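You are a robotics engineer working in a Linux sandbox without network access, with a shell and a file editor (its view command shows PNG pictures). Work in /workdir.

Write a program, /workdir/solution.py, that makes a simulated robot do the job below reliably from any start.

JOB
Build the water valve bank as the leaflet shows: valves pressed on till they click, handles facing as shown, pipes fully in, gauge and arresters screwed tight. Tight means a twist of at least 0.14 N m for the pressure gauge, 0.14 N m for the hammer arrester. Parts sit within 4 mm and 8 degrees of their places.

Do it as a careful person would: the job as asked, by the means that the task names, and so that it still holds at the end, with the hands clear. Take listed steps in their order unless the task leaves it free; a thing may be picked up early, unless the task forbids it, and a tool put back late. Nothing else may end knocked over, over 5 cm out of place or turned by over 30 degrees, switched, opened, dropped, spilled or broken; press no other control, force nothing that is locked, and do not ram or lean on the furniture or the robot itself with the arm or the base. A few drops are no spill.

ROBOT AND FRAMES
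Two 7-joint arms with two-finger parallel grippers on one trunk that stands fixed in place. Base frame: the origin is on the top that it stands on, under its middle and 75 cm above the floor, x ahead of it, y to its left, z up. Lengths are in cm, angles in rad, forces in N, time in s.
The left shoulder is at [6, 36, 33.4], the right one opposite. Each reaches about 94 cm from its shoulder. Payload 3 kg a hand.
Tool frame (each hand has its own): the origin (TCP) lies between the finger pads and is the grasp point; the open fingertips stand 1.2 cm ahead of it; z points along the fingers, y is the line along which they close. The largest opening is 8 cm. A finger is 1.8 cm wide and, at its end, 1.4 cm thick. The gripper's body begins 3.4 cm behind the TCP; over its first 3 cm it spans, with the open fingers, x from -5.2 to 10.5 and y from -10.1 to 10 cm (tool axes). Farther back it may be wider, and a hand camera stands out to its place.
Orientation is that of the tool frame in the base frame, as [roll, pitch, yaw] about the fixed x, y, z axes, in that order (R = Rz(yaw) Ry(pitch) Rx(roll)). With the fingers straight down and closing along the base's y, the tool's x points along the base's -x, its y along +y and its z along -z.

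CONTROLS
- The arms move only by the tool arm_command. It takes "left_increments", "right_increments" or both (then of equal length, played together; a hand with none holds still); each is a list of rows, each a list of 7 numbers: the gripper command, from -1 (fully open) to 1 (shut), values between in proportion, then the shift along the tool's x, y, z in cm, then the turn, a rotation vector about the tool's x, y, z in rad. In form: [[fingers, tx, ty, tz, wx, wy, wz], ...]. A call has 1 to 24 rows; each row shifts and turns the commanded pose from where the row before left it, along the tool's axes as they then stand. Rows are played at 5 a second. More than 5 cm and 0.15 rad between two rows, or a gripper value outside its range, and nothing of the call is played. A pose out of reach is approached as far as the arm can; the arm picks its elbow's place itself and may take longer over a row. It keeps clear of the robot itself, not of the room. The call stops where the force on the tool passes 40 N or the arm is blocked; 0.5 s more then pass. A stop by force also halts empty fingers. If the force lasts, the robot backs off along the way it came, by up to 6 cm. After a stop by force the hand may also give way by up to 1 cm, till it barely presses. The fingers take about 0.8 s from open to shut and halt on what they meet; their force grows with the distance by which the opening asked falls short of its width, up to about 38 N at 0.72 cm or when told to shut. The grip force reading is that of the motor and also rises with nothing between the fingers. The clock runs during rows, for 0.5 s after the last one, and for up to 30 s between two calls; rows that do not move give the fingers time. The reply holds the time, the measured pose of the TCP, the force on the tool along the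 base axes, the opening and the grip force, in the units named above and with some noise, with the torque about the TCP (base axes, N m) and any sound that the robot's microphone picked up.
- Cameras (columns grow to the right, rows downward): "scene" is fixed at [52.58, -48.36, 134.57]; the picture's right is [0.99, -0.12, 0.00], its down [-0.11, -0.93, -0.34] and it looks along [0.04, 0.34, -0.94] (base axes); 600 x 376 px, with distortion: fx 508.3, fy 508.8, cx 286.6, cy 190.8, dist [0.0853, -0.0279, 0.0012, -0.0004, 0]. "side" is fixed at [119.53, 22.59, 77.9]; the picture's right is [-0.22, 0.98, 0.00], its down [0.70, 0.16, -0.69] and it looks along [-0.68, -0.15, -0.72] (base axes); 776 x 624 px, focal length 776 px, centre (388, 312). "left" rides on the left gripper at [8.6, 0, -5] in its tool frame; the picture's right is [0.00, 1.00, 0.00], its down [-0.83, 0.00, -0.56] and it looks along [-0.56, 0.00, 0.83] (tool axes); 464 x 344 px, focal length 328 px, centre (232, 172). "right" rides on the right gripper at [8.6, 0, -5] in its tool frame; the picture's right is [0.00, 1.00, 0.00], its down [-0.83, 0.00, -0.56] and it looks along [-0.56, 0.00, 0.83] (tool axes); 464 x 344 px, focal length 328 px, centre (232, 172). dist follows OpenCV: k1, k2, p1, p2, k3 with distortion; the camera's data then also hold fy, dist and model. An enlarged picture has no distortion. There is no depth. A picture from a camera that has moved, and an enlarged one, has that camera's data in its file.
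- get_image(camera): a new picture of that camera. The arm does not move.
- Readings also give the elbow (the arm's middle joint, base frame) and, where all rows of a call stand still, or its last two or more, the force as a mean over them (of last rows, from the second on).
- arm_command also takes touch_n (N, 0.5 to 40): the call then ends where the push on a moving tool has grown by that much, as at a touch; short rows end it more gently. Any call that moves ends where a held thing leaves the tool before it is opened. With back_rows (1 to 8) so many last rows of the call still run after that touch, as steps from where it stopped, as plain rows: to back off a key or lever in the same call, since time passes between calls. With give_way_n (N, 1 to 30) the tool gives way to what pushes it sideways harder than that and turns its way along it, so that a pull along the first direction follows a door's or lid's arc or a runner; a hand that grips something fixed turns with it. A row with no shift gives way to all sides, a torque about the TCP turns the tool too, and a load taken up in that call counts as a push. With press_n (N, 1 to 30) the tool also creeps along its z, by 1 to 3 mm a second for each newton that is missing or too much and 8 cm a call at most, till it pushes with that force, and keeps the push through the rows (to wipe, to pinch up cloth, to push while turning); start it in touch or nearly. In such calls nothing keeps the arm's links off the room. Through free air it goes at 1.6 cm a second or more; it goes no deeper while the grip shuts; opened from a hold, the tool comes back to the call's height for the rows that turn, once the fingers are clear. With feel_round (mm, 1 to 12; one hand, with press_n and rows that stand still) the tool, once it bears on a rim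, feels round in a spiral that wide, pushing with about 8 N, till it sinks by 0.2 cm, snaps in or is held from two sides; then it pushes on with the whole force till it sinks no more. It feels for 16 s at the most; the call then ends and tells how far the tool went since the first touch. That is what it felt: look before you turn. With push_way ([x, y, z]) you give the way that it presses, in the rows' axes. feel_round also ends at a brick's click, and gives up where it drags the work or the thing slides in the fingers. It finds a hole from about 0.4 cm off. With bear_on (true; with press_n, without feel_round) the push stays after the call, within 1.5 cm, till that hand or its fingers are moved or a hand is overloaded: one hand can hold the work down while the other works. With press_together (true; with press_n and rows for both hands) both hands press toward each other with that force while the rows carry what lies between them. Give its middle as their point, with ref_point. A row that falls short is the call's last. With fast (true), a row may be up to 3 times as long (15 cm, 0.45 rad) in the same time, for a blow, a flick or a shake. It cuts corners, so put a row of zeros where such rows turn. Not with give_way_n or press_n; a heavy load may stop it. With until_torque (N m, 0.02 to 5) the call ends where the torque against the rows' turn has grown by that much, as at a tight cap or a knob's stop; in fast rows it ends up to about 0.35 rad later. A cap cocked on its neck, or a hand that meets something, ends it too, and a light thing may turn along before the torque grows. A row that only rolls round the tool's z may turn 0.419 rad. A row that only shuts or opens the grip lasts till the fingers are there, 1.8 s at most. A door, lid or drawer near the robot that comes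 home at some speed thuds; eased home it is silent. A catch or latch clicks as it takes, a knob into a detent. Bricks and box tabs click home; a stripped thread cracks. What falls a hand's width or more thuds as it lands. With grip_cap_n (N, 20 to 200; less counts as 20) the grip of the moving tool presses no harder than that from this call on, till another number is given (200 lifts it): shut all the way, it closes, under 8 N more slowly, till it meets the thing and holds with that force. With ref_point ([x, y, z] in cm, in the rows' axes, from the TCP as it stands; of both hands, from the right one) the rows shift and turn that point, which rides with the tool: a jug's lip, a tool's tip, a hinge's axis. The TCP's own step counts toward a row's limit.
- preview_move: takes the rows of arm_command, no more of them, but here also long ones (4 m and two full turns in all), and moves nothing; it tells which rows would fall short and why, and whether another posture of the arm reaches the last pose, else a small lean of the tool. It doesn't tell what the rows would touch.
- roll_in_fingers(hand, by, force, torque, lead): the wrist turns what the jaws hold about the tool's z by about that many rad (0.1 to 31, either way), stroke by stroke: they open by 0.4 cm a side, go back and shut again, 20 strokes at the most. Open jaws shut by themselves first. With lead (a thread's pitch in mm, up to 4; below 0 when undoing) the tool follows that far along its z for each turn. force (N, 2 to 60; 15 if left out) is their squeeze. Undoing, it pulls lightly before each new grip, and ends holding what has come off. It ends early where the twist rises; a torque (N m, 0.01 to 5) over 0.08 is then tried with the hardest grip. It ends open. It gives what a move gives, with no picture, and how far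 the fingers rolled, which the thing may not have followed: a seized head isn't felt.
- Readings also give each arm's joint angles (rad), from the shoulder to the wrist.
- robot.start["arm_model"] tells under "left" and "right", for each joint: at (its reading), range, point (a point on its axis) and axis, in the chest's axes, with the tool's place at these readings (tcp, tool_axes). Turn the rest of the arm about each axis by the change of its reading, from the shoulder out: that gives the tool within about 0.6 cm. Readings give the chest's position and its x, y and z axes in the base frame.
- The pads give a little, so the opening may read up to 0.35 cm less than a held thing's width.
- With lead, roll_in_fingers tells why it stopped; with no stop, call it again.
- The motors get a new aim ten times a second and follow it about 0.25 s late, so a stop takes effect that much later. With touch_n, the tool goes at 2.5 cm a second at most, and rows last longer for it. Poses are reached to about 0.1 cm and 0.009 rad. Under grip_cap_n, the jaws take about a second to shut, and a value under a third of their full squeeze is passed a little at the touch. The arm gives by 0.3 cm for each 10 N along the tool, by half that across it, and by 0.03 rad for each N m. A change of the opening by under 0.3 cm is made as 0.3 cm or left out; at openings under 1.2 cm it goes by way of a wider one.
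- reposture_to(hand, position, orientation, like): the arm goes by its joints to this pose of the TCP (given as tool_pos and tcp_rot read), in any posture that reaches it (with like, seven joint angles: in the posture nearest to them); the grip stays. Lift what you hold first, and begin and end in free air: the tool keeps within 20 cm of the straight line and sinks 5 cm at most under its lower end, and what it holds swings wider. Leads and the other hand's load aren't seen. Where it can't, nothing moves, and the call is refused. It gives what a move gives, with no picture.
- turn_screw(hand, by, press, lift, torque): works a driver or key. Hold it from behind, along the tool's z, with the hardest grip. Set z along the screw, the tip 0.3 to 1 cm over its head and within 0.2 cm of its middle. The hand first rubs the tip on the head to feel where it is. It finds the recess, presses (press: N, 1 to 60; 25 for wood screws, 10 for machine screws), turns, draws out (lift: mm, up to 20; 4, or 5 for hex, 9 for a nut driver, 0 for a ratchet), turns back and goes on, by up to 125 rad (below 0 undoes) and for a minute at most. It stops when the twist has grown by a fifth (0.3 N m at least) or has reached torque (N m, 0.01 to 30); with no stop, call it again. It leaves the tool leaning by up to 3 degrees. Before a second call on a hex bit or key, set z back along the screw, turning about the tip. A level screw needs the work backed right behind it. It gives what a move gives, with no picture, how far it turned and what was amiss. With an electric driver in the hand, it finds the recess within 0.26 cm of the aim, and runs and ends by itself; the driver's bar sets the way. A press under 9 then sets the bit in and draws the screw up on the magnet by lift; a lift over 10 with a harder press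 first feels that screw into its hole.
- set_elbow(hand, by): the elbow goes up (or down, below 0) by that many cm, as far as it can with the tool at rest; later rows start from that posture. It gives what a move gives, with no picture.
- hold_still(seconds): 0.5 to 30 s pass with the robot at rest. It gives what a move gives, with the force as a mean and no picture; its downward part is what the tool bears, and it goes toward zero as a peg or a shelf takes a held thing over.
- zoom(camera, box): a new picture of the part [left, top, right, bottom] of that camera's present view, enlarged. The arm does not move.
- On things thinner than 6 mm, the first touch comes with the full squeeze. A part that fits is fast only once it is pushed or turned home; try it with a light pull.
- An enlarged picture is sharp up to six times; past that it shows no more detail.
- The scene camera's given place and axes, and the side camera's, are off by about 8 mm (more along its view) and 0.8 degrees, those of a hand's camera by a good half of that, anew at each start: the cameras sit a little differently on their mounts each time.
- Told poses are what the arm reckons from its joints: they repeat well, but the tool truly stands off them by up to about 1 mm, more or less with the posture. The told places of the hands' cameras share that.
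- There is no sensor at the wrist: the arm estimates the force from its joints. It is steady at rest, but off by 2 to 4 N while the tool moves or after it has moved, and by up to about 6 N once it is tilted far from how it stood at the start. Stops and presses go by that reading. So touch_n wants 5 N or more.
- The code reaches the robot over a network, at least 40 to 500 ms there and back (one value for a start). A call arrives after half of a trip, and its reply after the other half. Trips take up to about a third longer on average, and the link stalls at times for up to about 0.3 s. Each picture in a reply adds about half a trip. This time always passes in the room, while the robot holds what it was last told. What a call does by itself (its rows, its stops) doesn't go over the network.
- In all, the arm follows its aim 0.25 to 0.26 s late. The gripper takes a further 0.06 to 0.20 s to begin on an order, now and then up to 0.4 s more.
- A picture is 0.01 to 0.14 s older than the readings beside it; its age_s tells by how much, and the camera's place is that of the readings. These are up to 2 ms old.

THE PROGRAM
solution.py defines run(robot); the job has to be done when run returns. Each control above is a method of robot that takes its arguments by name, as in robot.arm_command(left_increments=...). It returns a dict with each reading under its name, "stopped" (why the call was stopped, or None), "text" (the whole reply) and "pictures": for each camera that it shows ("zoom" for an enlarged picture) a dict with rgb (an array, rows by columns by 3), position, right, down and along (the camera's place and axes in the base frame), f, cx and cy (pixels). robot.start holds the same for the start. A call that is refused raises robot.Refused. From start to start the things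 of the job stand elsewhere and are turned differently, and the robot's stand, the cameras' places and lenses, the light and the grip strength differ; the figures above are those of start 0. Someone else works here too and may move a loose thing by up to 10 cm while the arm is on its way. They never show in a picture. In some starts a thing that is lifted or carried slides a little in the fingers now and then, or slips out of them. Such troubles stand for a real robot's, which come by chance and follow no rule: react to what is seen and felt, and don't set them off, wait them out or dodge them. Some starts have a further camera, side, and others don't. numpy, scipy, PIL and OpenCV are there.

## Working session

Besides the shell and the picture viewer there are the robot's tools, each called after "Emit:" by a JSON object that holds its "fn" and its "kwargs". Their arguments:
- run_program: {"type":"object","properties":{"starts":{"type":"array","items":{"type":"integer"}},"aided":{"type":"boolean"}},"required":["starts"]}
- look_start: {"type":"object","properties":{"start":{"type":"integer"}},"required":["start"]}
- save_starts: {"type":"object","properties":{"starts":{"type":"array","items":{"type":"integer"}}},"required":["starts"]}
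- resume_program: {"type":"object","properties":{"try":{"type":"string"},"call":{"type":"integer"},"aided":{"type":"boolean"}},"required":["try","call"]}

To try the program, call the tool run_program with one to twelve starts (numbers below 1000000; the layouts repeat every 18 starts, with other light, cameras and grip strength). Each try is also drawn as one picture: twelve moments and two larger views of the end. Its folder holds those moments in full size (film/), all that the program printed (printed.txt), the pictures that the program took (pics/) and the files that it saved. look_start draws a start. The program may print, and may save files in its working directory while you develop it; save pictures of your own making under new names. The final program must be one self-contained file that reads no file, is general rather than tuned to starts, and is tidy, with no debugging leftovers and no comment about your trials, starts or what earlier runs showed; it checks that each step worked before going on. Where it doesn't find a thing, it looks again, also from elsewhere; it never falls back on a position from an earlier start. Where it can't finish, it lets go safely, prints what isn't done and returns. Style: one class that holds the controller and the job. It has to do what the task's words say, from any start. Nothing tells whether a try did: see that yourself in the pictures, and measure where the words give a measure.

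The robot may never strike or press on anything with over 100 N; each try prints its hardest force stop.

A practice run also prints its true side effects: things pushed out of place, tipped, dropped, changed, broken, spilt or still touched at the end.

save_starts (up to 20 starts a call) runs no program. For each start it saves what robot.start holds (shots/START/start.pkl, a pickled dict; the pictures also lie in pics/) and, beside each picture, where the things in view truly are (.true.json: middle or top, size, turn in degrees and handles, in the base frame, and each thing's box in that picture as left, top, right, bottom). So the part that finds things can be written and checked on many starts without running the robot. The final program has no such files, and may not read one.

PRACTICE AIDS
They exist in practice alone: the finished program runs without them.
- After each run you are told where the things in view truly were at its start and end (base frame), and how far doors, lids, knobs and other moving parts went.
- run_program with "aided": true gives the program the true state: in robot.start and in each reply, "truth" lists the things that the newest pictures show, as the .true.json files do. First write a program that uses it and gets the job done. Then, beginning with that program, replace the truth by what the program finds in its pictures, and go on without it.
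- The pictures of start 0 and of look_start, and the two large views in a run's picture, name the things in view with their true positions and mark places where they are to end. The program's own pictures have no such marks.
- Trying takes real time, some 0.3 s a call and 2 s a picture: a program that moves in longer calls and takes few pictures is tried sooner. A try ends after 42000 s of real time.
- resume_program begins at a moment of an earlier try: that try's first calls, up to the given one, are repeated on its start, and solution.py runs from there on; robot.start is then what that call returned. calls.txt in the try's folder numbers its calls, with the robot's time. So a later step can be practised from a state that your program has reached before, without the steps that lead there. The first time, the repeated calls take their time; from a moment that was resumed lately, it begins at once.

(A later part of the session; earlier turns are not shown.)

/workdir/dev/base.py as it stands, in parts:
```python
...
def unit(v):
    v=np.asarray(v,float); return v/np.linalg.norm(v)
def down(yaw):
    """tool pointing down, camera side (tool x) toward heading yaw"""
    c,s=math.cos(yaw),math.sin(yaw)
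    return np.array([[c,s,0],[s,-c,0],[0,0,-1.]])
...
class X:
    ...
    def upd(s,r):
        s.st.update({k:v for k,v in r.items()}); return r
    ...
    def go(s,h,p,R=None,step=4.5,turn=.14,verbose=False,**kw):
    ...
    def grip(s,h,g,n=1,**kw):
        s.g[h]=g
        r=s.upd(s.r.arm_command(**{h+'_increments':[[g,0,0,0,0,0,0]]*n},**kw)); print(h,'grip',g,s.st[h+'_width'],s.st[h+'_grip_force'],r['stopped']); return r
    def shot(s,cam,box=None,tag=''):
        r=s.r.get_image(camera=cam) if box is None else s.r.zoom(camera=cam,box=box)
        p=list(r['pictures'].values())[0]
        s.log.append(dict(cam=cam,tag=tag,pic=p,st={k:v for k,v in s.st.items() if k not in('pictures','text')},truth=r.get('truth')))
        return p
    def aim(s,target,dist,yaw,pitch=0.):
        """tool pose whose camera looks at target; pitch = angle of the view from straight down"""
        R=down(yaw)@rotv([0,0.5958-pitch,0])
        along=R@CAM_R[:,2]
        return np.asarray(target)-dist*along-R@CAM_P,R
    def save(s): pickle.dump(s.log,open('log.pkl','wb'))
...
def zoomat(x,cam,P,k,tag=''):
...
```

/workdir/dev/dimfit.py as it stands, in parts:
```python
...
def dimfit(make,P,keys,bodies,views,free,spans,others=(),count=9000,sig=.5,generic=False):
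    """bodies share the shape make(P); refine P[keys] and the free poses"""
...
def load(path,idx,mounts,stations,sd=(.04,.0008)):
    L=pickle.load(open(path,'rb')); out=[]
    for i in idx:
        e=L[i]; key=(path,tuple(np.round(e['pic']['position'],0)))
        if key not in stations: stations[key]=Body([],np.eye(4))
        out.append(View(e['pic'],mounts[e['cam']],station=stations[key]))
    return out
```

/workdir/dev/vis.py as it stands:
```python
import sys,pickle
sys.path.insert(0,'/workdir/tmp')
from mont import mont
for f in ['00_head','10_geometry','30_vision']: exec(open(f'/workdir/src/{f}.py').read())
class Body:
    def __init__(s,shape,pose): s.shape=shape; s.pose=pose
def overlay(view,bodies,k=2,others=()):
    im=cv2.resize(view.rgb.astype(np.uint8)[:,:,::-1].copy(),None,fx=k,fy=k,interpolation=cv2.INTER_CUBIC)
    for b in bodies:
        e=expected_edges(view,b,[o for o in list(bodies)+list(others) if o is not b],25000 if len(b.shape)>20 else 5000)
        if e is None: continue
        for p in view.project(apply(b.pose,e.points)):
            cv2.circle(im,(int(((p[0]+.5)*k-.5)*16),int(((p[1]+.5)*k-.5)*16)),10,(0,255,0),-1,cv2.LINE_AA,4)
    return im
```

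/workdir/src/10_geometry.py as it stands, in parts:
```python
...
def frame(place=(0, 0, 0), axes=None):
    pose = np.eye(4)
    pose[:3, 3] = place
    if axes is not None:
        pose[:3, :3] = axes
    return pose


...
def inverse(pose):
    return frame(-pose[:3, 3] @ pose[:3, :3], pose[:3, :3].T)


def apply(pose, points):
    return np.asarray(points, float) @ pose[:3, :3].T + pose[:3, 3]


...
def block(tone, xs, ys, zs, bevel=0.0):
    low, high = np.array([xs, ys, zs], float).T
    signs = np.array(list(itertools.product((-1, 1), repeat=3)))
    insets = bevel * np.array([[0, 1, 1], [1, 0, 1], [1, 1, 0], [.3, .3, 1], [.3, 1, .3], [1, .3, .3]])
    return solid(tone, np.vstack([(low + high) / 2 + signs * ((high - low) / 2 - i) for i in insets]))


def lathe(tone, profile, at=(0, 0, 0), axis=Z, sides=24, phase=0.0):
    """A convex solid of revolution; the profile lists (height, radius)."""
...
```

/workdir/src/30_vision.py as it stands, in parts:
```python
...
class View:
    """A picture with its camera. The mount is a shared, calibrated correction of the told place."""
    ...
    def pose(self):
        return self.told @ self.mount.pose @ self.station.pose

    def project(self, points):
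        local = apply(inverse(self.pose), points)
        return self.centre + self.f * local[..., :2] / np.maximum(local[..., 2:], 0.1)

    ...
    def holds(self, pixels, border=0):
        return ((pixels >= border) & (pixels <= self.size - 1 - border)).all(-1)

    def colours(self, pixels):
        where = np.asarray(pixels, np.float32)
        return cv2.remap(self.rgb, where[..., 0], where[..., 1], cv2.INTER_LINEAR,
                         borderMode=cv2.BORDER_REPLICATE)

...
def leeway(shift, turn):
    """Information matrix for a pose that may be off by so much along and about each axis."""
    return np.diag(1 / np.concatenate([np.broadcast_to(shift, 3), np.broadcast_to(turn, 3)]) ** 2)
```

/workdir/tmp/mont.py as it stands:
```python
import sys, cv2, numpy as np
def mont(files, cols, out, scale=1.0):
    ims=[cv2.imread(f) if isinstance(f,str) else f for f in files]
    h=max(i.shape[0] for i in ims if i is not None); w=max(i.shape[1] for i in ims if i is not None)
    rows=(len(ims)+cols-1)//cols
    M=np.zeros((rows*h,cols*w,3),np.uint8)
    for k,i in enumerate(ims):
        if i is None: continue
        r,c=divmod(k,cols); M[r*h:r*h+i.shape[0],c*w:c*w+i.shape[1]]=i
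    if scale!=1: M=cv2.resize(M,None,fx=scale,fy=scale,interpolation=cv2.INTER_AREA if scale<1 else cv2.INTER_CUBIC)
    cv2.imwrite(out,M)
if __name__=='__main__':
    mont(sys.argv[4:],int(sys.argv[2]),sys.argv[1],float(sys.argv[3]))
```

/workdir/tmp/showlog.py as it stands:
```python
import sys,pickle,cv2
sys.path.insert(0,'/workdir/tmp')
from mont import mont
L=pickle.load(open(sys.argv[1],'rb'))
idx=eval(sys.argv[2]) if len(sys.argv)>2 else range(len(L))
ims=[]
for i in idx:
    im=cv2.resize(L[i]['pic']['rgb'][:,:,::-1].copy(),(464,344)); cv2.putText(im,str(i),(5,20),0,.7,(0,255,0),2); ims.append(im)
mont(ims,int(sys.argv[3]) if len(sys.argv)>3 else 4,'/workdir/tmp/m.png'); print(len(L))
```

```bash
cd /workdir; cat > dev/e4.py <<'E'
def ax(z,x):
    z=unit(z); x=unit(np.array(x,float)-z*(z@np.array(x,float))); return np.column_stack([x,np.cross(z,x),z])
def run(robot):
    x=X(robot)
    c=np.array([58,-8,28.])
    x.go('right',c,down(math.pi))
    p,R=x.aim(c+[0,0,5],36,math.radians(90),1.5708)
    x.go('left',p,R); x.shot('left'); zoomat(x,'left',c+[0,0,2],3)
    x.go('right',c,down(math.pi*1.5)); x.grip('right',0.3); x.shot('left'); zoomat(x,'left',c+[0,0,2],3); x.shot('right')
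    x.go('right',c,down(math.pi)); x.grip('right',-1)
    # V pose
    a=unit([0,1,1.]); d=unit([0,1,-1.]); o=np.array([48,0,22.])
    RA=ax(d,-a); RB=ax(-a,d)
    print(robot.reposture_to(hand='right',position=[float(v) for v in o],orientation=[float(v) for v in Rot.from_matrix(RA).as_euler('xyz')],like=[0.,0.3,0.3,2.,-.8,.9,-1.2])['text'])
    x.upd(robot.hold_still(seconds=.5))
    x.grip('right',0.0)
    x.go('left',o+a*14,RB); x.shot('left'); x.shot('right')
    for k in (8,5,3.5,2.5,1.5):
        rows=x.rows('left',o+a*k,RB,step=2)
        print(robot.preview_move(left_increments=rows)['text'])
        r=x.go('left',o+a*k,RB,step=2,touch_n=6); print(r['stopped'],[l for l in r['text'].split('\n') if ':' not in l or 'hand' in l or 'short' in l])
        if k==3.5: x.shot('left'); zoomat(x,'side',o,3); zoomat(x,'scene',o,3)
    x.go('left',o+a*14,RB)
    x.save()
E
cat dev/base.py dev/e4.py > solution.py
```

```text
(no output)
```

Emit:
{"fn": "run_program", "kwargs": {"starts": [0]}}

```text
start 0: the program ran to its end; ended at 36 s after 31 calls; force stops 0; side effects: none; picture: runs/006_start0/film.png
truly, at the start (base frame, cm): blue pipe middle [73.0, 15.4, 5.9], turned 45.0 degrees; blue pipe middle [80.0, 22.5, 5.9], turned 45.0 degrees; blue pipe middle [72.7, 22.8, 5.9], turned 45.0 degrees; blue pipe middle [76.5, 19.0, 5.9], turned 45.0 degrees; red pipe middle [69.2, 19.2, 5.9], turned 45.0 degrees; red pipe middle [76.2, 26.3, 5.9], turned 45.0 degrees; red pipe middle [81.5, 27.7, 5.9], turned 45.0 degrees; blue valve middle [33.3, -30.2, 1.8], turned -113.0 degrees; blue valve middle [41.6, 15.5, 2.0], turned 54.0 degrees; blue valve middle [26.9, -13.3, 2.0], turned 42.0 degrees; blue valve middle [28.6, -21.4, 2.0],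 turned 125.0 degrees; red valve middle [21.1, -18.7, 2.0], turned 29.0 degrees; red valve middle [32.1, 4.3, 2.0], turned 132.0 degrees; red valve middle [25.3, -3.1, 2.0], turned 88.0 degrees; pressure gauge middle [71.3, 37.4, 3.3], turned -130.0 degrees; hammer arrester middle [64.5, 23.5, 5.8], turned 45.0 degrees
truly, at the end (base frame, cm): blue pipe middle [73.0, 15.4, 5.9], turned 45.0 degrees; blue pipe middle [80.0, 22.5, 5.9], turned 45.0 degrees; blue pipe middle [72.7, 22.8, 5.9], turned 45.0 degrees; blue pipe middle [76.5, 19.0, 5.9], turned 45.0 degrees; red pipe middle [69.2, 19.2, 5.9], turned 45.0 degrees; red pipe middle [76.2, 26.3, 5.9], turned 45.0 degrees; red pipe middle [81.5, 27.7, 5.9], turned 45.0 degrees; blue valve middle [33.3, -30.2, 1.8], turned -113.0 degrees; blue valve middle [41.6, 15.5, 2.0], turned 54.0 degrees; blue valve middle [26.9, -13.3, 2.0], turned 42.0 degrees; blue valve middle [28.6, -21.4, 2.0], turned 125.0 degrees; red valve middle [21.1, -18.7, 2.0], turned 29.0 degrees; red valve middle [32.1, 4.3, 2.0], turned 132.0 degrees; red valve middle [25.3, -3.1, 2.0], turned 88.0 degrees; pressure gauge middle [71.3, 37.4, 3.3], turned -130.0 degrees; hammer arrester middle [64.5, 23.5, 5.8], turned 45.0 degrees
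.976, -0.028, 0.99, 0.515] F [-0.7, -0.3, -0.6]
left go [58.   19.04 37.31] err [ 0.02 -0.09 -0.  ] [-0.002  0.001 -0.005] t 4.6 q [0.361, -0.035, -0.311, 2.157, 1.058, 1.234, -2.021] F [0.2, 1.7, 0.6]
right go [58. -8. 28.] err [-0.02 -0.01 -0.01] [-0.002  0.002 -0.   ] t 8.4 q [0.253, 0.183, 0.253, 1.977, -0.056, 0.99, -1.038] F [0.5, 0.0, -0.3]
right grip 0.3 2.79 0.0 None
right go [58. -8. 28.] err [ 0.05 -0.05  0.  ] [ 0.002 -0.    -0.004] t 14.0 q [0.361, 0.18, 0.136, 1.979, -0.028, 0.984, 0.515] F [-0.7, 0.1, 0.1]
right grip -1 8.0 0.0 None
time: 18.9
left_tool_pos: [58.0, 18.97, 37.34]
left_tcp_rot: [-3.138, 0.977, 1.573]
left_force: [0.5, 1.7, 1.0]
left_wrist_torque: [-0.25, 0.14, -0.06]
left_width: 8.0
left_grip_force: 0.1
left_joint angles: [0.36, -0.037, -0.311, 2.159, 1.058, 1.232, -2.018]
left_elbow: [13.1, 36.01, 65.31]
right_tool_pos: [47.96, -0.02, 22.01]
right_tcp_rot: [-3.14, 0.786, -1.567]
right_force: [0.2, 0.5, -2.2]
right_wrist_torque: [0.15, 0.04, 0.02]
right_width: 8.0
right_grip_force: 0.1
right_joint angles: [-0.885, 0.986, 1.375, 2.423, -0.808, 0.271, -0.586]
right_elbow: [29.51, -51.91, 49.5]
chest position: [-0.02, 0.01, 33.41]
chest axes: [[1.0, -0.0001, 0.0], [0.0001, 1.0, 0.0], [0.0, 0.0, 1.0]]
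right grip 0.0 4.0 0.0 None
left go [48.   9.9 31.9] err [ 0.    0.04 -0.13] [ 0.    -0.003  0.004] t 23.0 q [0.489, -0.223, -0.103, 2.475, 1.023, 0.843, -1.88] F [1.4, 1.9, 1.7]
every row is in reach
left go [48.    5.66 27.66] err [-0.04 -0.02 -0.02] [ 0.     0.    -0.009] t 27.1 q [0.545, -0.094, -0.056, 2.442, 1.154, 0.75, -1.962] F [0.7, 3.5, 0.2]
None []
every row is in reach
left go [48.    3.54 25.54] err [ 0.09 -0.02  0.02] [-0.001 -0.     0.   ] t 29.3 q [0.569, -0.024, -0.028, 2.414, 1.225, 0.7, -1.998] F [-0.2, 0.5, 0.1]
None []
every row is in reach
left go [48.    2.47 24.47] err [-0.03  0.02 -0.  ] [-0.001 -0.     0.   ] t 31.0 q [0.581, 0.01, -0.016, 2.402, 1.264, 0.677, -2.025] F [0.5, 1.0, 0.3]
None []
every row is in reach
left go [48.    1.77 23.77] err [ 0.02  0.   -0.02] [-0.001 -0.     0.   ] t 33.4 q [0.586, 0.035, -0.007, 2.389, 1.286, 0.663, -2.039] F [3.0, 2.5, -0.8]
None []
every row is in reach
left go [48.    1.06 23.06] err [-0.03  0.05  0.03] [-0.001 -0.     0.   ] t 34.8 q [0.593, 0.058, 0.002, 2.377, 1.309, 0.651, -2.053] F [3.7, 0.7, -0.5]
None []
left go [48.   9.9 31.9] err [-0.05 -0.07  0.06] [-0.001 -0.001  0.003] t 36.1 q [0.478, -0.227, -0.093, 2.473, 1.021, 0.848, -1.874] F [1.3, -0.4, -0.4]
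```

```bash
cd /workdir; cat > tmp/t7.py <<'E'
exec(open('/workdir/dev/vis.py').read())
L=pickle.load(open('runs/006_start0/log.pkl','rb'))
m=Body([],np.eye(4)); ims=[]
for i,axs,ext,k in ((0,(0,2),(-14,14,-25,3),18),(1,(0,2),(-4.5,11,-7,2.5),40),(2,(1,2),(-14,14,-25,3),18),(3,(1,2),(-6,6,-7,2.5),45)):
    e=L[i]; V=View(e['pic'],m); T=frame(e['st']['right_tool_pos'],Rotation.from_euler('xyz',e['st']['right_tcp_rot']).as_matrix())
    a,b=np.meshgrid(np.arange(ext[0],ext[1],1/k),np.arange(ext[2],ext[3],1/k)); P=np.zeros(a.shape+(3,)); P[...,axs[0]]=a; P[...,axs[1]]=b
    px=V.project(apply(T,P)); im=(V.colours(px)*V.holds(px)[...,None]).astype(np.uint8)[:,:,::-1].copy()
    st=1 if k>30 else 5
    for u in range(-25,26,st):
        for v in range(-25,26,st): cv2.circle(im,(int((u-ext[0])*k),int((v-ext[2])*k)),3 if u==v==0 else 1,(0,0,255),-1)
    ims.append(im)
ims+= [cv2.resize(L[i]['pic']['rgb'][:,:,::-1],(620,480)) for i in (7,8)]
mont(ims,3,'tmp/m.png')
E
python3 tmp/t7.py
```

```text
(no output)
```

View /workdir/tmp/m.png

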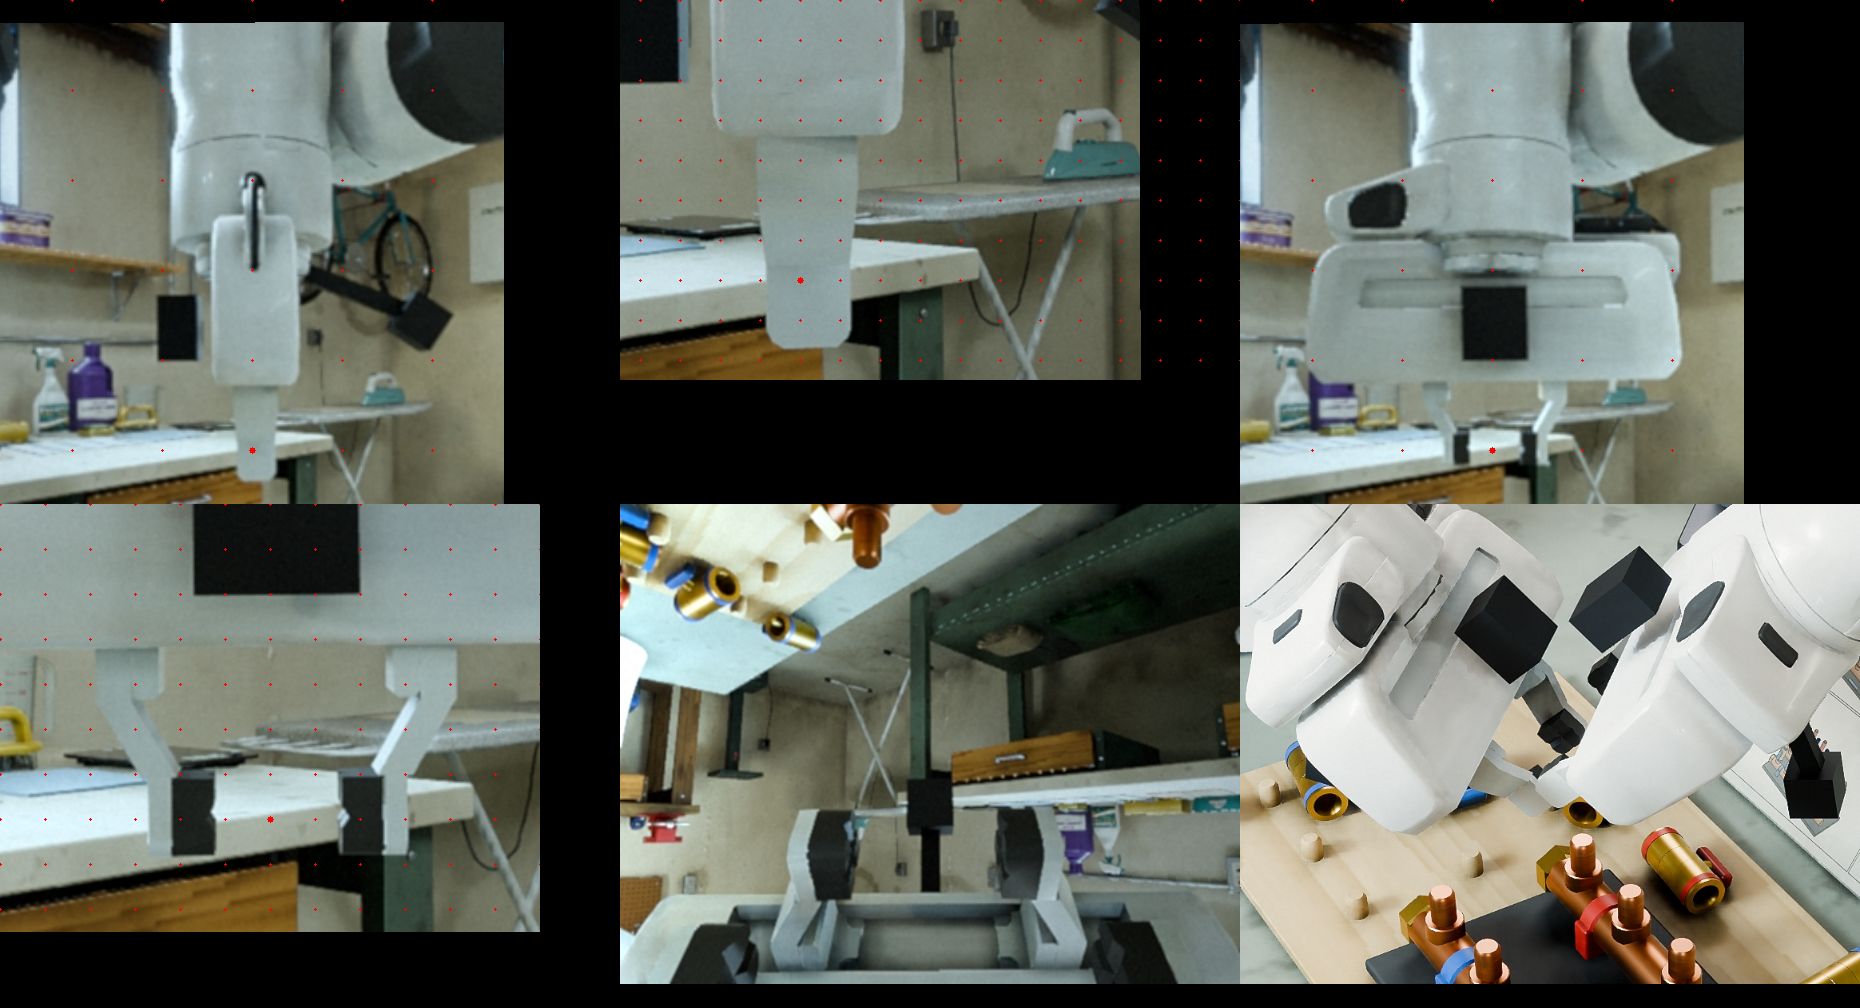

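```bash
cd /workdir; cat > tmp/t8.py <<'E'
exec(open('/workdir/dev/dimfit.py').read())
P,Mp,mp=pickle.load(open('tmp/man2.pkl','rb'))
mounts={'right':Body([],mp)}; st={}
def valve(tone=RED):
    return [lathe(BRASS,[(0,1.28),(.08,1.37),(5.92,1.37),(6,1.28)]),rod(tone,.18,.69,1.4),rod(tone,5.31,5.82,1.4),block(tone,(1.94,2.8),(-.52,.52),(1.22,4.78),.22),rod(BRASS,0,2,.47,at=(0,0,3),axis=X)]
vv=load('runs/004_start4/log.pkl',[10,11,12,15],mounts,st)
def o(R): u,_,v=np.linalg.svd(R); return u@v
A=frame([26.324,-6.856,.837],o(np.array([[.633,.774,0],[-.774,.633,0],[0,0,1]]))); Bq=frame([25.893,-16.355,2.18],o(np.array([[-.265,.08,.961],[-.921,.274,-.276],[-.285,-.959,0]])))
ims=[]
for v,T in zip(vv,(A,Bq,A,Bq)):
    b=Body(valve(),T.copy()); fit(b,[v],spans=(.2,.1,.1),free={b:(T.copy(),leeway(.2,.02))})
    e=apply(inverse(b.pose),v.pose[:3,3]); a0=math.atan2(e[1],e[0])
    a,z=np.meshgrid(a0+np.linspace(-1.3,1.3,240),np.linspace(6.2,-.2,448))
    im=v.colours(v.project(apply(b.pose,np.stack([1.37*np.cos(a),1.37*np.sin(a),z],-1)))).astype(np.uint8)[:,:,::-1].copy()
    for k in range(0,61,2): cv2.line(im,(0,int((6.2-k/10)*70)),(14 if k%10==0 else 5,int((6.2-k/10)*70)),(255,255,255))
    ims.append(im)
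mont(ims,4,'tmp/m.png')
E
python3 tmp/t8.py
```

```text
(no output)
```

View /workdir/tmp/m.png

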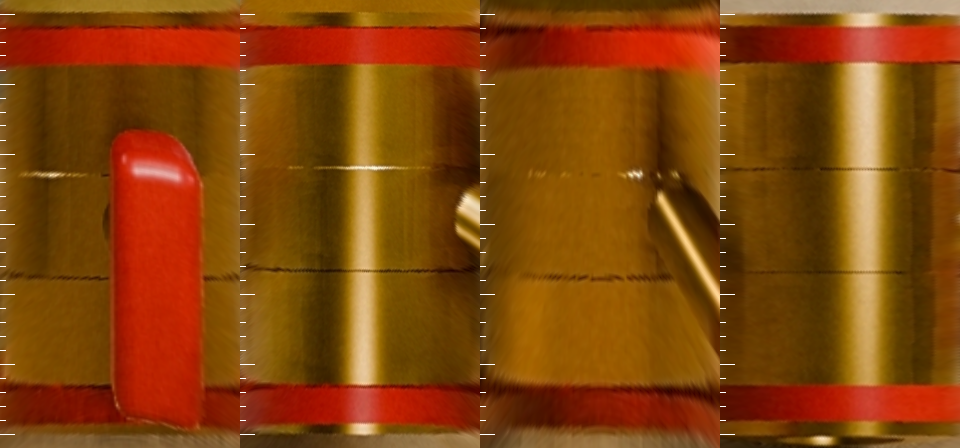

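```bash
cd /workdir; cat >> dev/base.py <<'E'
def Mw(u,v,z):
    c=math.sqrt(.5); u+=40; v-=32.5; return np.array([c*(u-v),c*(u+v),z])
def ax(z,x):
    z=unit(z); x=unit(np.array(x,float)-z*(z@np.array(x,float))); return np.column_stack([x,np.cross(z,x),z])
def say(x,h,r,tag=''):
    x.upd(r)
    extra=[l for l in r['text'].split('\n') if not l.startswith(('left_','right_','chest','time:')) and 'joints allow' not in l]
    print(tag,'t',r['time'],r[h+'_tool_pos'],r[h+'_tcp_rot'],'F',r[h+'_force'],'T',r[h+'_wrist_torque'],'w',r[h+'_width'],r[h+'_grip_force'],'|',r['stopped'],'|',extra,{k:v for k,v in r.items() if not k.startswith(('left_','right_','chest','time')) and k not in('text','pictures','stopped','truth')})
def tr(x,name,near):
    r=x.r.get_image(camera='side'); print('  TRUTH',[(t['centre'],t['yaw'],t['tilt']) for t in r['truth'] if name in t['name'] and np.linalg.norm(np.array(t['centre'][:2])-near[:2])<4])
E
cat > dev/e5.py <<'E'
def run(robot):
    x=X(robot); h='left'
    x.go('right',[40,-45,35],down(math.pi))
    for name,src,dst,grip_h,yaw in (('gauge',np.array([71.3,37.4,.9]),Mw(5.35,4.67,6.32),3.8,math.radians(180)),('arrester',Mw(22.3,3.45,.9),Mw(13.43,4.67,6.32),8.0,math.radians(225))):
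        x.go(h,src+[0,0,20],down(yaw)); x.grip(h,-1 if name=='gauge' else -.1); x.go(h,src+[0,0,grip_h],down(yaw)); x.go(h,src+[0,0,grip_h],down(yaw))
        say(x,h,x.grip(h,1),'grip')
        x.go(h,src+[0,0,22]); say(x,h,robot.hold_still(seconds=.5),'lifted'); x.shot(h)
        R=down(math.radians(225))
        x.go(h,dst+[0,0,16],R); x.go(h,dst+[0,0,grip_h+2.0],R); x.go(h,dst+[0,0,grip_h+2.0],R); x.shot(h); zoomat(x,'side',dst+[0,0,2],6)
        say(x,h,robot.arm_command(left_increments=[[1,0,0,.1,0,0,0]]*20,touch_n=5),'touch')
        say(x,h,robot.arm_command(left_increments=[[1,0,0,0,0,0,0]]*8,press_n=8,feel_round=3),'feel')
        zoomat(x,'side',dst+[0,0,2],6); tr(x,name,dst)
        for k in range(5):
            r=robot.roll_in_fingers(hand=h,by=6.28,force=15,torque=.2,lead=2.0); say(x,h,r,'roll'); tr(x,name,dst)
            if 'twist' in r['text'] and 'reached' in r['text']: break
        zoomat(x,'side',dst+[0,0,2],6)
        x.g[h]=-1 if name=='gauge' else -.1
        x.grip(h,x.g[h]); x.go(h,dst+[0,0,18])
    x.save()
E
cat dev/base.py dev/e5.py > solution.py
```

```text
(no output)
```

Emit:
{"fn": "run_program", "kwargs": {"starts": [0], "aided": true}}

```text
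start 0: the program ran to its end; ended at 291 s after 61 calls; force stops 0; side effects: none; picture: runs/007_start0/film.png
truly, at the start (base frame, cm): blue pipe middle [73.0, 15.4, 5.9], turned 45.0 degrees; blue pipe middle [80.0, 22.5, 5.9], turned 45.0 degrees; blue pipe middle [72.7, 22.8, 5.9], turned 45.0 degrees; blue pipe middle [76.5, 19.0, 5.9], turned 45.0 degrees; red pipe middle [69.2, 19.2, 5.9], turned 45.0 degrees; red pipe middle [76.2, 26.3, 5.9], turned 45.0 degrees; red pipe middle [81.5, 27.7, 5.9], turned 45.0 degrees; blue valve middle [33.3, -30.2, 1.8], turned -113.0 degrees; blue valve middle [41.6, 15.5, 2.0], turned 54.0 degrees; blue valve middle [26.9, -13.3, 2.0], turned 42.0 degrees; blue valve middle [28.6, -21.4, 2.0], turned 125.0 degrees; red valve middle [21.1, -18.7, 2.0], turned 29.0 degrees; red valve middle [32.1, 4.3, 2.0], turned 132.0 degrees; red valve middle [25.3, -3.1, 2.0], turned 88.0 degrees; pressure gauge middle [71.3, 37.4, 3.3], turned -130.0 degrees; hammer arrester middle [64.5, 23.5, 5.8], turned 45.0 degrees
truly, at the end (base frame, cm): blue pipe middle [73.0, 15.4, 5.9], turned 45.0 degrees; blue pipe middle [80.0, 22.5, 5.9], turned 45.0 degrees; blue pipe middle [72.7, 22.8, 5.9], turned 45.0 degrees; blue pipe middle [76.5, 18.9, 5.9], turned 45.0 degrees; red pipe middle [69.2, 19.2, 5.9], turned 45.0 degrees; red pipe middle [76.2, 26.3, 5.9], turned 45.0 degrees; red pipe middle [81.5, 27.7, 5.9], turned 45.0 degrees; blue valve middle [33.3, -30.2, 1.8], turned -113.0 degrees; blue valve middle [41.6, 15.5, 2.0], turned 54.0 degrees; blue valve middle [26.9, -13.3, 2.0], turned 42.0 degrees; blue valve middle [28.5, -21.4, 2.0], turned 125.0 degrees; red valve middle [21.1,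 -18.7, 2.0], turned 29.0 degrees; red valve middle [32.1, 4.3, 2.0], turned 132.0 degrees; red valve middle [25.3, -3.1, 2.0], turned 88.0 degrees; pressure gauge middle [51.6, 12.4, 8.9], turned -81.0 degrees; hammer arrester middle [57.2, 18.1, 11.4], turned 48.0 degrees
ies on the row's line, as far along as the tool got"}
feel t 176.6 [57.23, 18.16, 15.02] [3.14, -0.002, -2.361] F [-1.8, 1.4, -0.2] T [-0.2, 0.19, -0.05] w 2.39 38.1 | stopped in row 8 (left hand): it sank and bears again, or is held from two sides; the commanded pose is now the measured one | ['the left tool went since the first touch: [-0.13, 0.11, 0.0]', 'stopped in row 8 (left hand): it sank and bears again, or is held from two sides; the commanded pose is now the measured one'] {"left joints allow a turn about the tool's z of": [5.411, -0.873], 'the left tool went since the first touch': [-0.13, 0.11, 0.0], 'stopped in row 8 (left hand)': 'it sank and bears again, or is held from two sides; the commanded pose is now the measured one'}
  TRUTH [([57.2, 18.1, 11.9], 44.0, 0)]
roll t 196.5 [57.22, 18.17, 14.83] [-3.138, 0.005, 0.777] F [-1.3, -0.9, -1.5] T [0.03, -0.33, 0.04] w 3.81 0.0 | None | ['fingers rolled: 6.283', 'strokes: 3'] {'fingers rolled': 6.283, 'strokes': 3}
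  TRUTH [([57.2, 18.1, 11.7], 44.0, 0)]
roll t 225.8 [57.27, 18.17, 14.63] [-3.131, 0.007, 0.779] F [-0.6, -0.5, -1.8] T [-0.07, -0.09, -0.06] w 3.81 0.0 | None | ['fingers rolled: 6.283', 'strokes: 4'] {'fingers rolled': 6.283, 'strokes': 4}
  TRUTH [([57.2, 18.1, 11.5], 44.0, 0)]
roll t 262.2 [57.21, 18.16, 14.49] [-3.133, -0.005, 1.881] F [-1.4, 0.6, 0.0] T [-0.15, -0.03, 0.03] w 3.81 0.0 | the twist at the wrist rose to the torque asked for | ['fingers rolled: 5.515', 'strokes: 5', 'stopped: the twist at the wrist rose to the torque asked for'] {'fingers rolled': 5.515, 'strokes': 5}
  TRUTH [([57.2, 18.1, 11.4], 54.0, 0)]
roll t 274.8 [57.2, 18.12, 14.49] [-3.131, -0.007, 1.833] F [0.1, 0.4, -0.3] T [-0.1, 0.01, 0.01] w 3.78 0.0 | the twist at the wrist rose to the torque asked for | ['fingers rolled: 0.035', 'strokes: 2', 'stopped: the twist at the wrist rose to the torque asked for'] {'fingers rolled': 0.035, 'strokes': 2}
  TRUTH [([57.2, 18.1, 11.4], 47.0, 0)]
roll t 287.7 [57.26, 18.11, 14.48] [3.141, -0.007, 1.799] F [-0.1, 2.5, -1.7] T [-0.23, 0.06, -0.01] w 3.81 0.0 | the twist at the wrist rose to the torque asked for | ['fingers rolled: 0.017', 'strokes: 2', 'stopped: the twist at the wrist rose to the torque asked for'] {'fingers rolled': 0.017, 'strokes': 2}
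  TRUTH [([57.2, 18.1, 11.4], 48.0, 0)]
left grip -0.1 4.4 0.1 None
left go [57.46 18.1  24.32] err [-0.01  0.03  0.11] [0. 0. 0.] t 290.8 q [-0.113, 0.11, 0.454, 2.183, -0.072, 0.864, -0.956] F [0.8, -1.0, -2.6]
```

```bash
cd /workdir; cut -c1-420 runs/007_start0/printed.txt | grep -v ' go \[' | head -24; python3 tmp/showlog.py runs/007_start0/log.pkl "range(10)" 5
```

```text
left grip -1 8.0 0.0 None
left grip 1 4.99 38.3 None
grip t 9.9 [71.2, 37.44, 4.67] [-3.141, -0.002, -3.138] F [-0.5, 1.1, -2.3] T [-0.27, -0.17, -0.04] w 4.99 38.3 | None | [] {"left joints allow a turn about the tool's z of": [4.189, -2.618]}
lifted t 12.9 [71.25, 37.3, 22.94] [-3.141, -0.002, -3.14] F [-0.9, 2.1, -2.1] T [-0.31, -0.18, 0.03] w 4.99 37.6 | None | [] {}
touch t 21.3 [51.73, 12.25, 11.4] [3.136, 0.002, -2.353] F [-0.5, 0.3, -3.1] T [-0.06, 0.04, 0.01] w 4.99 38.2 | stopped in row 10 (left hand): the force on the tool changed by as much as was asked; the commanded pose now lies on the row's line, as far along as the tool got | ["stopped in row 10 (left hand): the force on the tool changed by as much as was asked; the commanded pose now lies on the row's line, as far a
feel t 26.5 [51.67, 12.26, 10.86] [3.138, 0.0, -2.356] F [-2.2, -1.0, -0.9] T [-0.08, -0.21, 0.02] w 4.99 38.6 | stopped in row 8 (left hand): it sank and bears again, or is held from two sides; the commanded pose is now the measured one | ['the left tool went since the first touch: [-0.04, 0.03, -0.44]', 'stopped in row 8 (left hand): it sank and bears again, or is held from two sides; the commanded pose is now the 
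  TRUTH [([51.7, 12.3, 9.4], -84.0, 0)]
roll t 47.7 [51.72, 12.29, 10.74] [-3.14, -0.005, 0.787] F [1.5, 2.1, 0.0] T [-0.37, 0.11, -0.01] w 7.47 0.0 | None | ['fingers rolled: 6.283', 'strokes: 3'] {'fingers rolled': 6.283, 'strokes': 3}
  TRUTH [([51.7, 12.3, 9.3], -84.0, 0)]
roll t 79.7 [51.74, 12.33, 10.54] [-3.138, -0.009, 0.784] F [-0.9, 2.1, -1.1] T [-0.24, -0.16, -0.08] w 7.47 0.1 | None | ['fingers rolled: 6.283', 'strokes: 4'] {'fingers rolled': 6.283, 'strokes': 4}
  TRUTH [([51.7, 12.3, 9.1], -84.0, 0)]
roll t 119.0 [51.72, 12.33, 10.35] [3.136, -0.011, 0.908] F [-0.6, -0.1, -1.3] T [-0.05, -0.02, 0.05] w 7.47 0.0 | the twist at the wrist rose to the torque asked for | ['fingers rolled: 5.62', 'strokes: 5', 'stopped: the twist at the wrist rose to the torque asked for'] {'fingers rolled': 5.62, 'strokes': 5}
  TRUTH [([51.7, 12.3, 8.9], -78.0, 0)]
roll t 133.0 [51.73, 12.34, 10.33] [3.138, -0.01, 0.875] F [0.9, 0.7, -2.0] T [-0.23, 0.07, 0.09] w 7.5 0.1 | the twist at the wrist rose to the torque asked for | ['fingers rolled: 0.0', 'strokes: 2', 'stopped: the twist at the wrist rose to the torque asked for'] {'fingers rolled': 0.0, 'strokes': 2}
  TRUTH [([51.7, 12.3, 8.9], -81.0, 0)]
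roll t 147.0 [51.71, 12.34, 10.3] [-3.14, -0.009, 0.855] F [-0.5, 0.7, -1.3] T [-0.09, -0.24, -0.18] w 7.6 0.0 | the twist at the wrist rose to the torque asked for | ['fingers rolled: 0.0', 'strokes: 2', 'stopped: the twist at the wrist rose to the torque asked for'] {'fingers rolled': 0.0, 'strokes': 2}
  TRUTH [([51.7, 12.3, 8.9], -81.0, 0)]
left grip -1 7.97 0.0 None
left grip -0.1 4.37 0.1 None
left grip 1 2.39 38.2 None
grip t 160.2 [64.51, 23.5, 8.87] [-3.136, 0.0, -2.351] F [0.6, 2.7, -1.2] T [-0.34, 0.07, -0.01] w 2.39 38.2 | None | [] {"left joints allow a turn about the tool's z of": [5.236, -1.745]}
lifted t 162.9 [64.66, 23.46, 22.88] [-3.138, 0.0, -2.351] F [0.2, 1.3, -1.0] T [-0.28, -0.1, -0.02] w 2.39 38.1 | None | [] {}
touch t 170.8 [57.37, 18.06, 15.02] [3.138, -0.005, -2.356] F [-1.3, 0.8, -1.3] T [-0.28, -0.01, -0.02] w 2.39 38.0 | stopped in row 14 (left hand): the force on the tool changed by as much as was asked; the commanded pose now lies on the row's line, as far along as the tool got | ["stopped in row 14 (left hand): the force on the tool changed by as much as was asked; the commanded pose now lies on the row's line, as 
feel t 176.6 [57.23, 18.16, 15.02] [3.14, -0.002, -2.361] F [-1.8, 1.4, -0.2] T [-0.2, 0.19, -0.05] w 2.39 38.1 | stopped in row 8 (left hand): it sank and bears again, or is held from two sides; the commanded pose is now the measured one | ['the left tool went since the first touch: [-0.13, 0.11, 0.0]', 'stopped in row 8 (left hand): it sank and bears again, or is held from two sides; the commanded pose is now the m
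10
```

View /workdir/tmp/m.png

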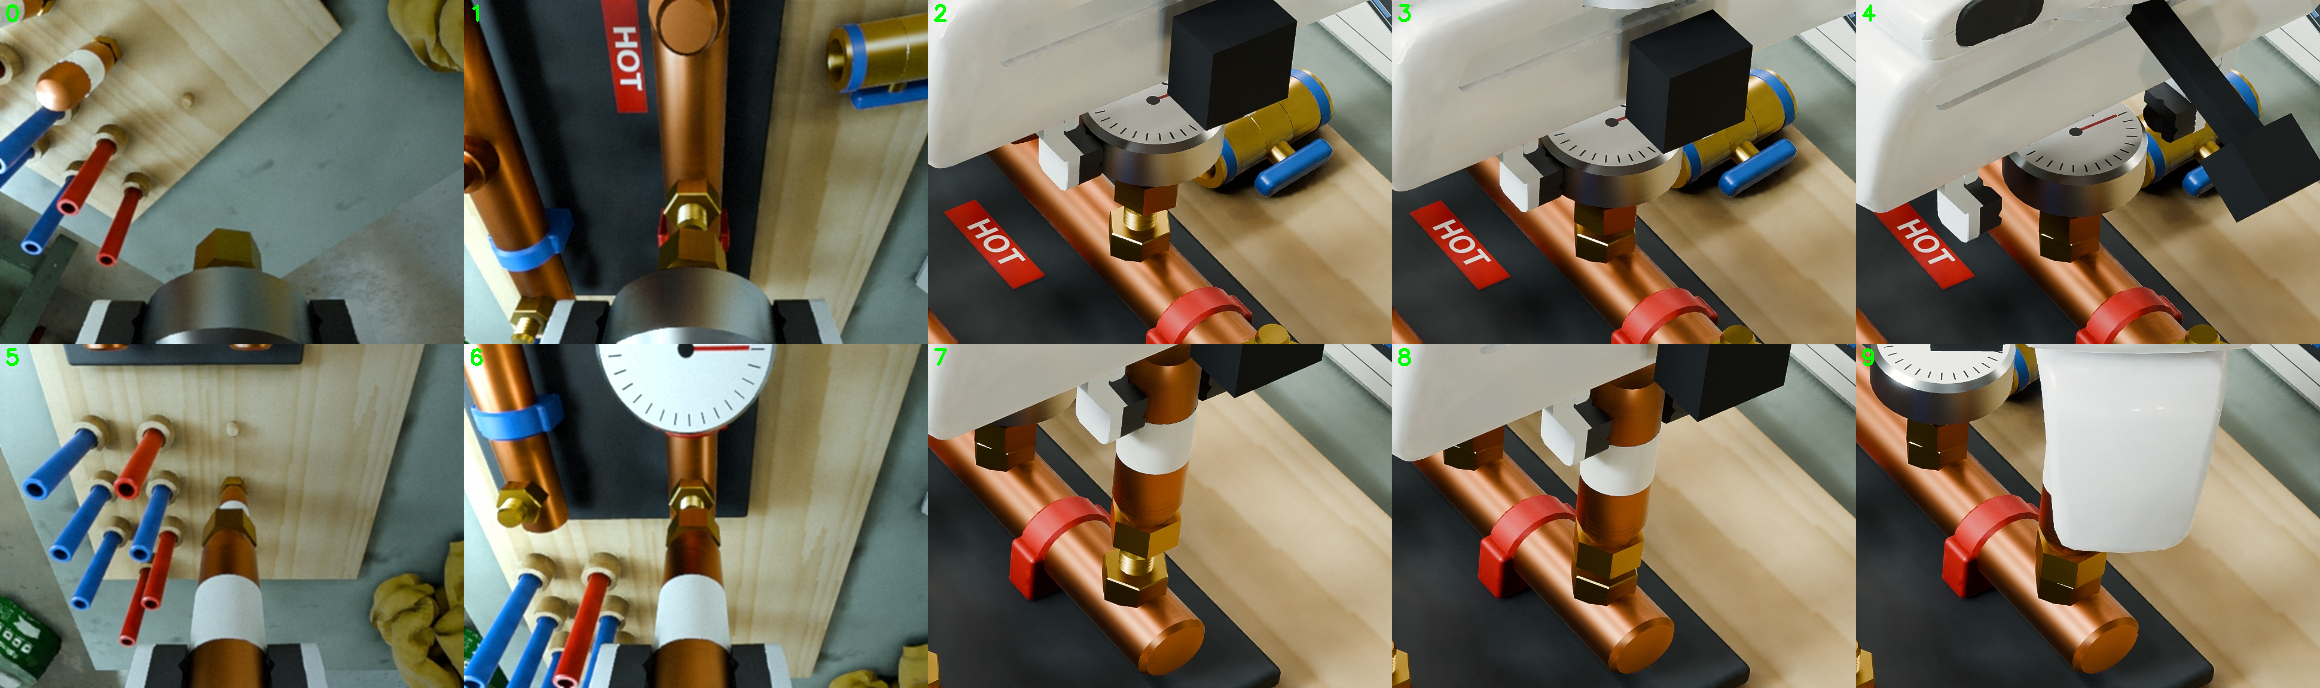

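```bash
cd /workdir; grep -n roll runs/007_start0/calls.txt | cut -c1-100; cat > dev/e6.py <<'E'
def run(robot):
    x=X(robot); h='left'; dst=x.pose(h)[0]
    name='gauge' if dst[2]<12 else 'arrester'
    tr(x,name,dst)
    def turn(a,n):
        r=x.upd(robot.arm_command(left_increments=[[1,0,0,0,0,0,a/n]]*n+[[1,0,0,0,0,0,0]]*3))
        t=robot.get_image(camera='scene')['truth']
        print(round(a,3),'yaw',round(math.degrees(r['left_tcp_rot'][2]),1),'Tz',r['left_wrist_torque'][2],'F',r['left_force'],[l for l in r['text'].split('\n') if 'sound' in l or 'crack' in l or 'stopp' in l],[(q['centre'],q['yaw']) for q in t if name in q['name']])
    say(x,h,robot.hold_still(seconds=1),'open')
    say(x,h,x.grip(h,1),'grip')
    for k in range(10): turn(-.04,2)
    for k in range(30): turn(.05,2)
E
cat dev/base.py dev/e6.py > solution.py
```

```text
19:19 47.7 s roll_in_fingers
21:21 79.7 s roll_in_fingers
23:23 119.0 s roll_in_fingers
25:25 133.0 s roll_in_fingers
27:27 147.0 s roll_in_fingers
49:49 196.5 s roll_in_fingers
51:51 225.8 s roll_in_fingers
53:53 262.2 s roll_in_fingers
55:55 274.8 s roll_in_fingers
57:57 287.7 s roll_in_fingers
```

Emit:
{"fn": "resume_program", "kwargs": {"try": "007_start0", "call": 53, "aided": true}}

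```text
start 0: the program ran to its end; ended at 348 s after 83 calls; force stops 0; side effects: wm arrester1 is still touched; picture: runs/008_start0/film.png
truly, at the start (base frame, cm): blue pipe middle [73.0, 15.4, 5.9], turned 45.0 degrees; blue pipe middle [80.0, 22.5, 5.9], turned 45.0 degrees; blue pipe middle [72.7, 22.8, 5.9], turned 45.0 degrees; blue pipe middle [76.5, 19.0, 5.9], turned 45.0 degrees; red pipe middle [69.2, 19.2, 5.9], turned 45.0 degrees; red pipe middle [76.2, 26.3, 5.9], turned 45.0 degrees; red pipe middle [81.5, 27.7, 5.9], turned 45.0 degrees; blue valve middle [33.3, -30.2, 1.8], turned -113.0 degrees; blue valve middle [41.6, 15.5, 2.0], turned 54.0 degrees; blue valve middle [26.9, -13.3, 2.0], turned 42.0 degrees; blue valve middle [28.6, -21.4, 2.0], turned 125.0 degrees; red valve middle [21.1, -18.7, 2.0], turned 29.0 degrees; red valve middle [32.1, 4.3, 2.0], turned 132.0 degrees; red valve middle [25.3, -3.1, 2.0], turned 88.0 degrees; pressure gauge middle [71.3, 37.4, 3.3], turned -130.0 degrees; hammer arrester middle [64.5, 23.5, 5.8], turned 45.0 degrees
truly, at the end (base frame, cm): blue pipe middle [73.0, 15.4, 5.9], turned 45.0 degrees; blue pipe middle [80.1, 22.5, 5.9], turned 45.0 degrees; blue pipe middle [72.7, 22.8, 5.9], turned 45.0 degrees; blue pipe middle [76.5, 19.0, 5.9], turned 45.0 degrees; red pipe middle [69.2, 19.3, 5.9], turned 45.0 degrees; red pipe middle [76.2, 26.3, 5.9], turned 45.0 degrees; red pipe middle [81.5, 27.7, 5.9], turned 45.0 degrees; blue valve middle [33.4, -30.2, 1.8], turned -114.0 degrees; blue valve middle [41.6, 15.5, 2.0], turned 54.0 degrees; blue valve middle [26.9, -13.3, 2.0], turned 42.0 degrees; blue valve middle [28.5, -21.4, 2.0], turned 125.0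 degrees; red valve middle [21.1, -18.6, 2.0], turned 29.0 degrees; red valve middle [32.1, 4.3, 2.0], turned 132.0 degrees; red valve middle [25.3, -3.1, 2.0], turned 88.0 degrees; pressure gauge middle [51.6, 12.5, 8.9], turned -81.0 degrees; hammer arrester middle [57.2, 18.2, 11.4], turned 45.0 degrees
.2, 18.1, 11.4], 70.0)]
-0.04 yaw 126.1 Tz 0.09 F [-2.9, 0.5, -1.8] [] [([57.2, 18.1, 11.4], 72.0)]
-0.04 yaw 128.7 Tz -0.04 F [-3.2, 0.9, -1.7] [] [([57.2, 18.1, 11.4], 75.0)]
-0.04 yaw 131.0 Tz 0.01 F [-2.3, 2.1, -2.2] [] [([57.2, 18.1, 11.4], 77.0)]
0.05 yaw 128.3 Tz 0.11 F [-2.8, 1.8, -1.9] [] [([57.2, 18.1, 11.4], 74.0)]
0.05 yaw 125.6 Tz -0.09 F [-2.9, 1.4, -2.2] [] [([57.2, 18.1, 11.4], 72.0)]
0.05 yaw 122.6 Tz -0.05 F [-2.2, 1.5, -0.5] [] [([57.2, 18.1, 11.4], 69.0)]
0.05 yaw 119.8 Tz 0.05 F [-2.6, 0.4, -0.5] [] [([57.2, 18.1, 11.4], 66.0)]
0.05 yaw 116.8 Tz 0.19 F [-3.2, 0.5, -1.1] [] [([57.2, 18.1, 11.4], 63.0)]
0.05 yaw 114.1 Tz 0.07 F [-2.6, 0.1, -0.3] [] [([57.2, 18.1, 11.4], 61.0)]
0.05 yaw 111.2 Tz 0.11 F [-2.6, -0.6, 0.1] [] [([57.2, 18.1, 11.4], 58.0)]
0.05 yaw 108.6 Tz 0.15 F [-1.4, -1.3, -0.3] [] [([57.2, 18.1, 11.4], 55.0)]
0.05 yaw 105.8 Tz 0.14 F [-1.2, 0.4, -0.3] [] [([57.2, 18.1, 11.4], 53.0)]
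0.05 yaw 102.8 Tz 0.09 F [-1.0, 0.3, 0.5] [] [([57.2, 18.1, 11.4], 50.0)]
0.05 yaw 100.1 Tz 0.08 F [-0.3, -0.7, 0.2] [] [([57.2, 18.1, 11.4], 47.0)]
0.05 yaw 97.6 Tz 0.47 F [-0.1, -0.7, 0.1] [] [([57.2, 18.1, 11.4], 45.0)]
0.05 yaw 94.4 Tz 0.36 F [-0.7, -1.4, -1.1] [] [([57.2, 18.1, 11.4], 45.0)]
0.05 yaw 91.4 Tz 0.25 F [-1.6, -2.9, -1.5] [] [([57.2, 18.1, 11.4], 45.0)]
0.05 yaw 89.3 Tz 0.67 F [-1.7, -3.6, -2.1] [] [([57.2, 18.1, 11.4], 45.0)]
0.05 yaw 86.3 Tz 0.58 F [-2.3, -4.9, -0.8] [] [([57.2, 18.1, 11.4], 45.0)]
0.05 yaw 83.5 Tz 0.68 F [-2.4, -3.4, -0.6] [] [([57.2, 18.1, 11.4], 45.0)]
0.05 yaw 80.6 Tz 0.74 F [-1.8, -1.2, -0.3] [] [([57.2, 18.1, 11.4], 45.0)]
0.05 yaw 77.8 Tz 0.48 F [-0.8, -3.2, -0.7] [] [([57.2, 18.1, 11.4], 45.0)]
0.05 yaw 74.5 Tz 0.22 F [-1.5, -3.7, -0.8] [] [([57.2, 18.1, 11.4], 45.0)]
0.05 yaw 71.8 Tz 0.56 F [-0.7, -2.8, -0.9] [] [([57.2, 18.1, 11.4], 45.0)]
0.05 yaw 69.2 Tz 0.5 F [-0.2, 0.5, -1.3] [] [([57.2, 18.1, 11.4], 45.0)]
0.05 yaw 66.4 Tz 0.58 F [-1.1, -2.1, -2.1] [] [([57.2, 18.1, 11.4], 45.0)]
0.05 yaw 63.3 Tz 0.42 F [-0.7, 0.1, -0.8] [] [([57.2, 18.1, 11.4], 45.0)]
0.05 yaw 60.2 Tz 0.43 F [-1.1, -2.2, -1.6] [] [([57.2, 18.1, 11.4], 45.0)]
0.05 yaw 57.1 Tz 0.41 F [-1.3, -1.8, -2.3] [] [([57.2, 18.1, 11.4], 45.0)]
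0.05 yaw 54.2 Tz 0.15 F [-2.8, -1.7, -1.2] [] [([57.2, 18.1, 11.4], 45.0)]
0.05 yaw 51.8 Tz 0.61 F [-5.3, -1.5, -0.5] [] [([57.2, 18.1, 11.4], 45.0)]
0.05 yaw 49.1 Tz 0.35 F [-4.9, -0.5, -1.1] [] [([57.2, 18.2, 11.4], 45.0)]
0.05 yaw 46.2 Tz 0.42 F [-1.5, 0.9, -2.8] [] [([57.2, 18.2, 11.4], 45.0)]
```

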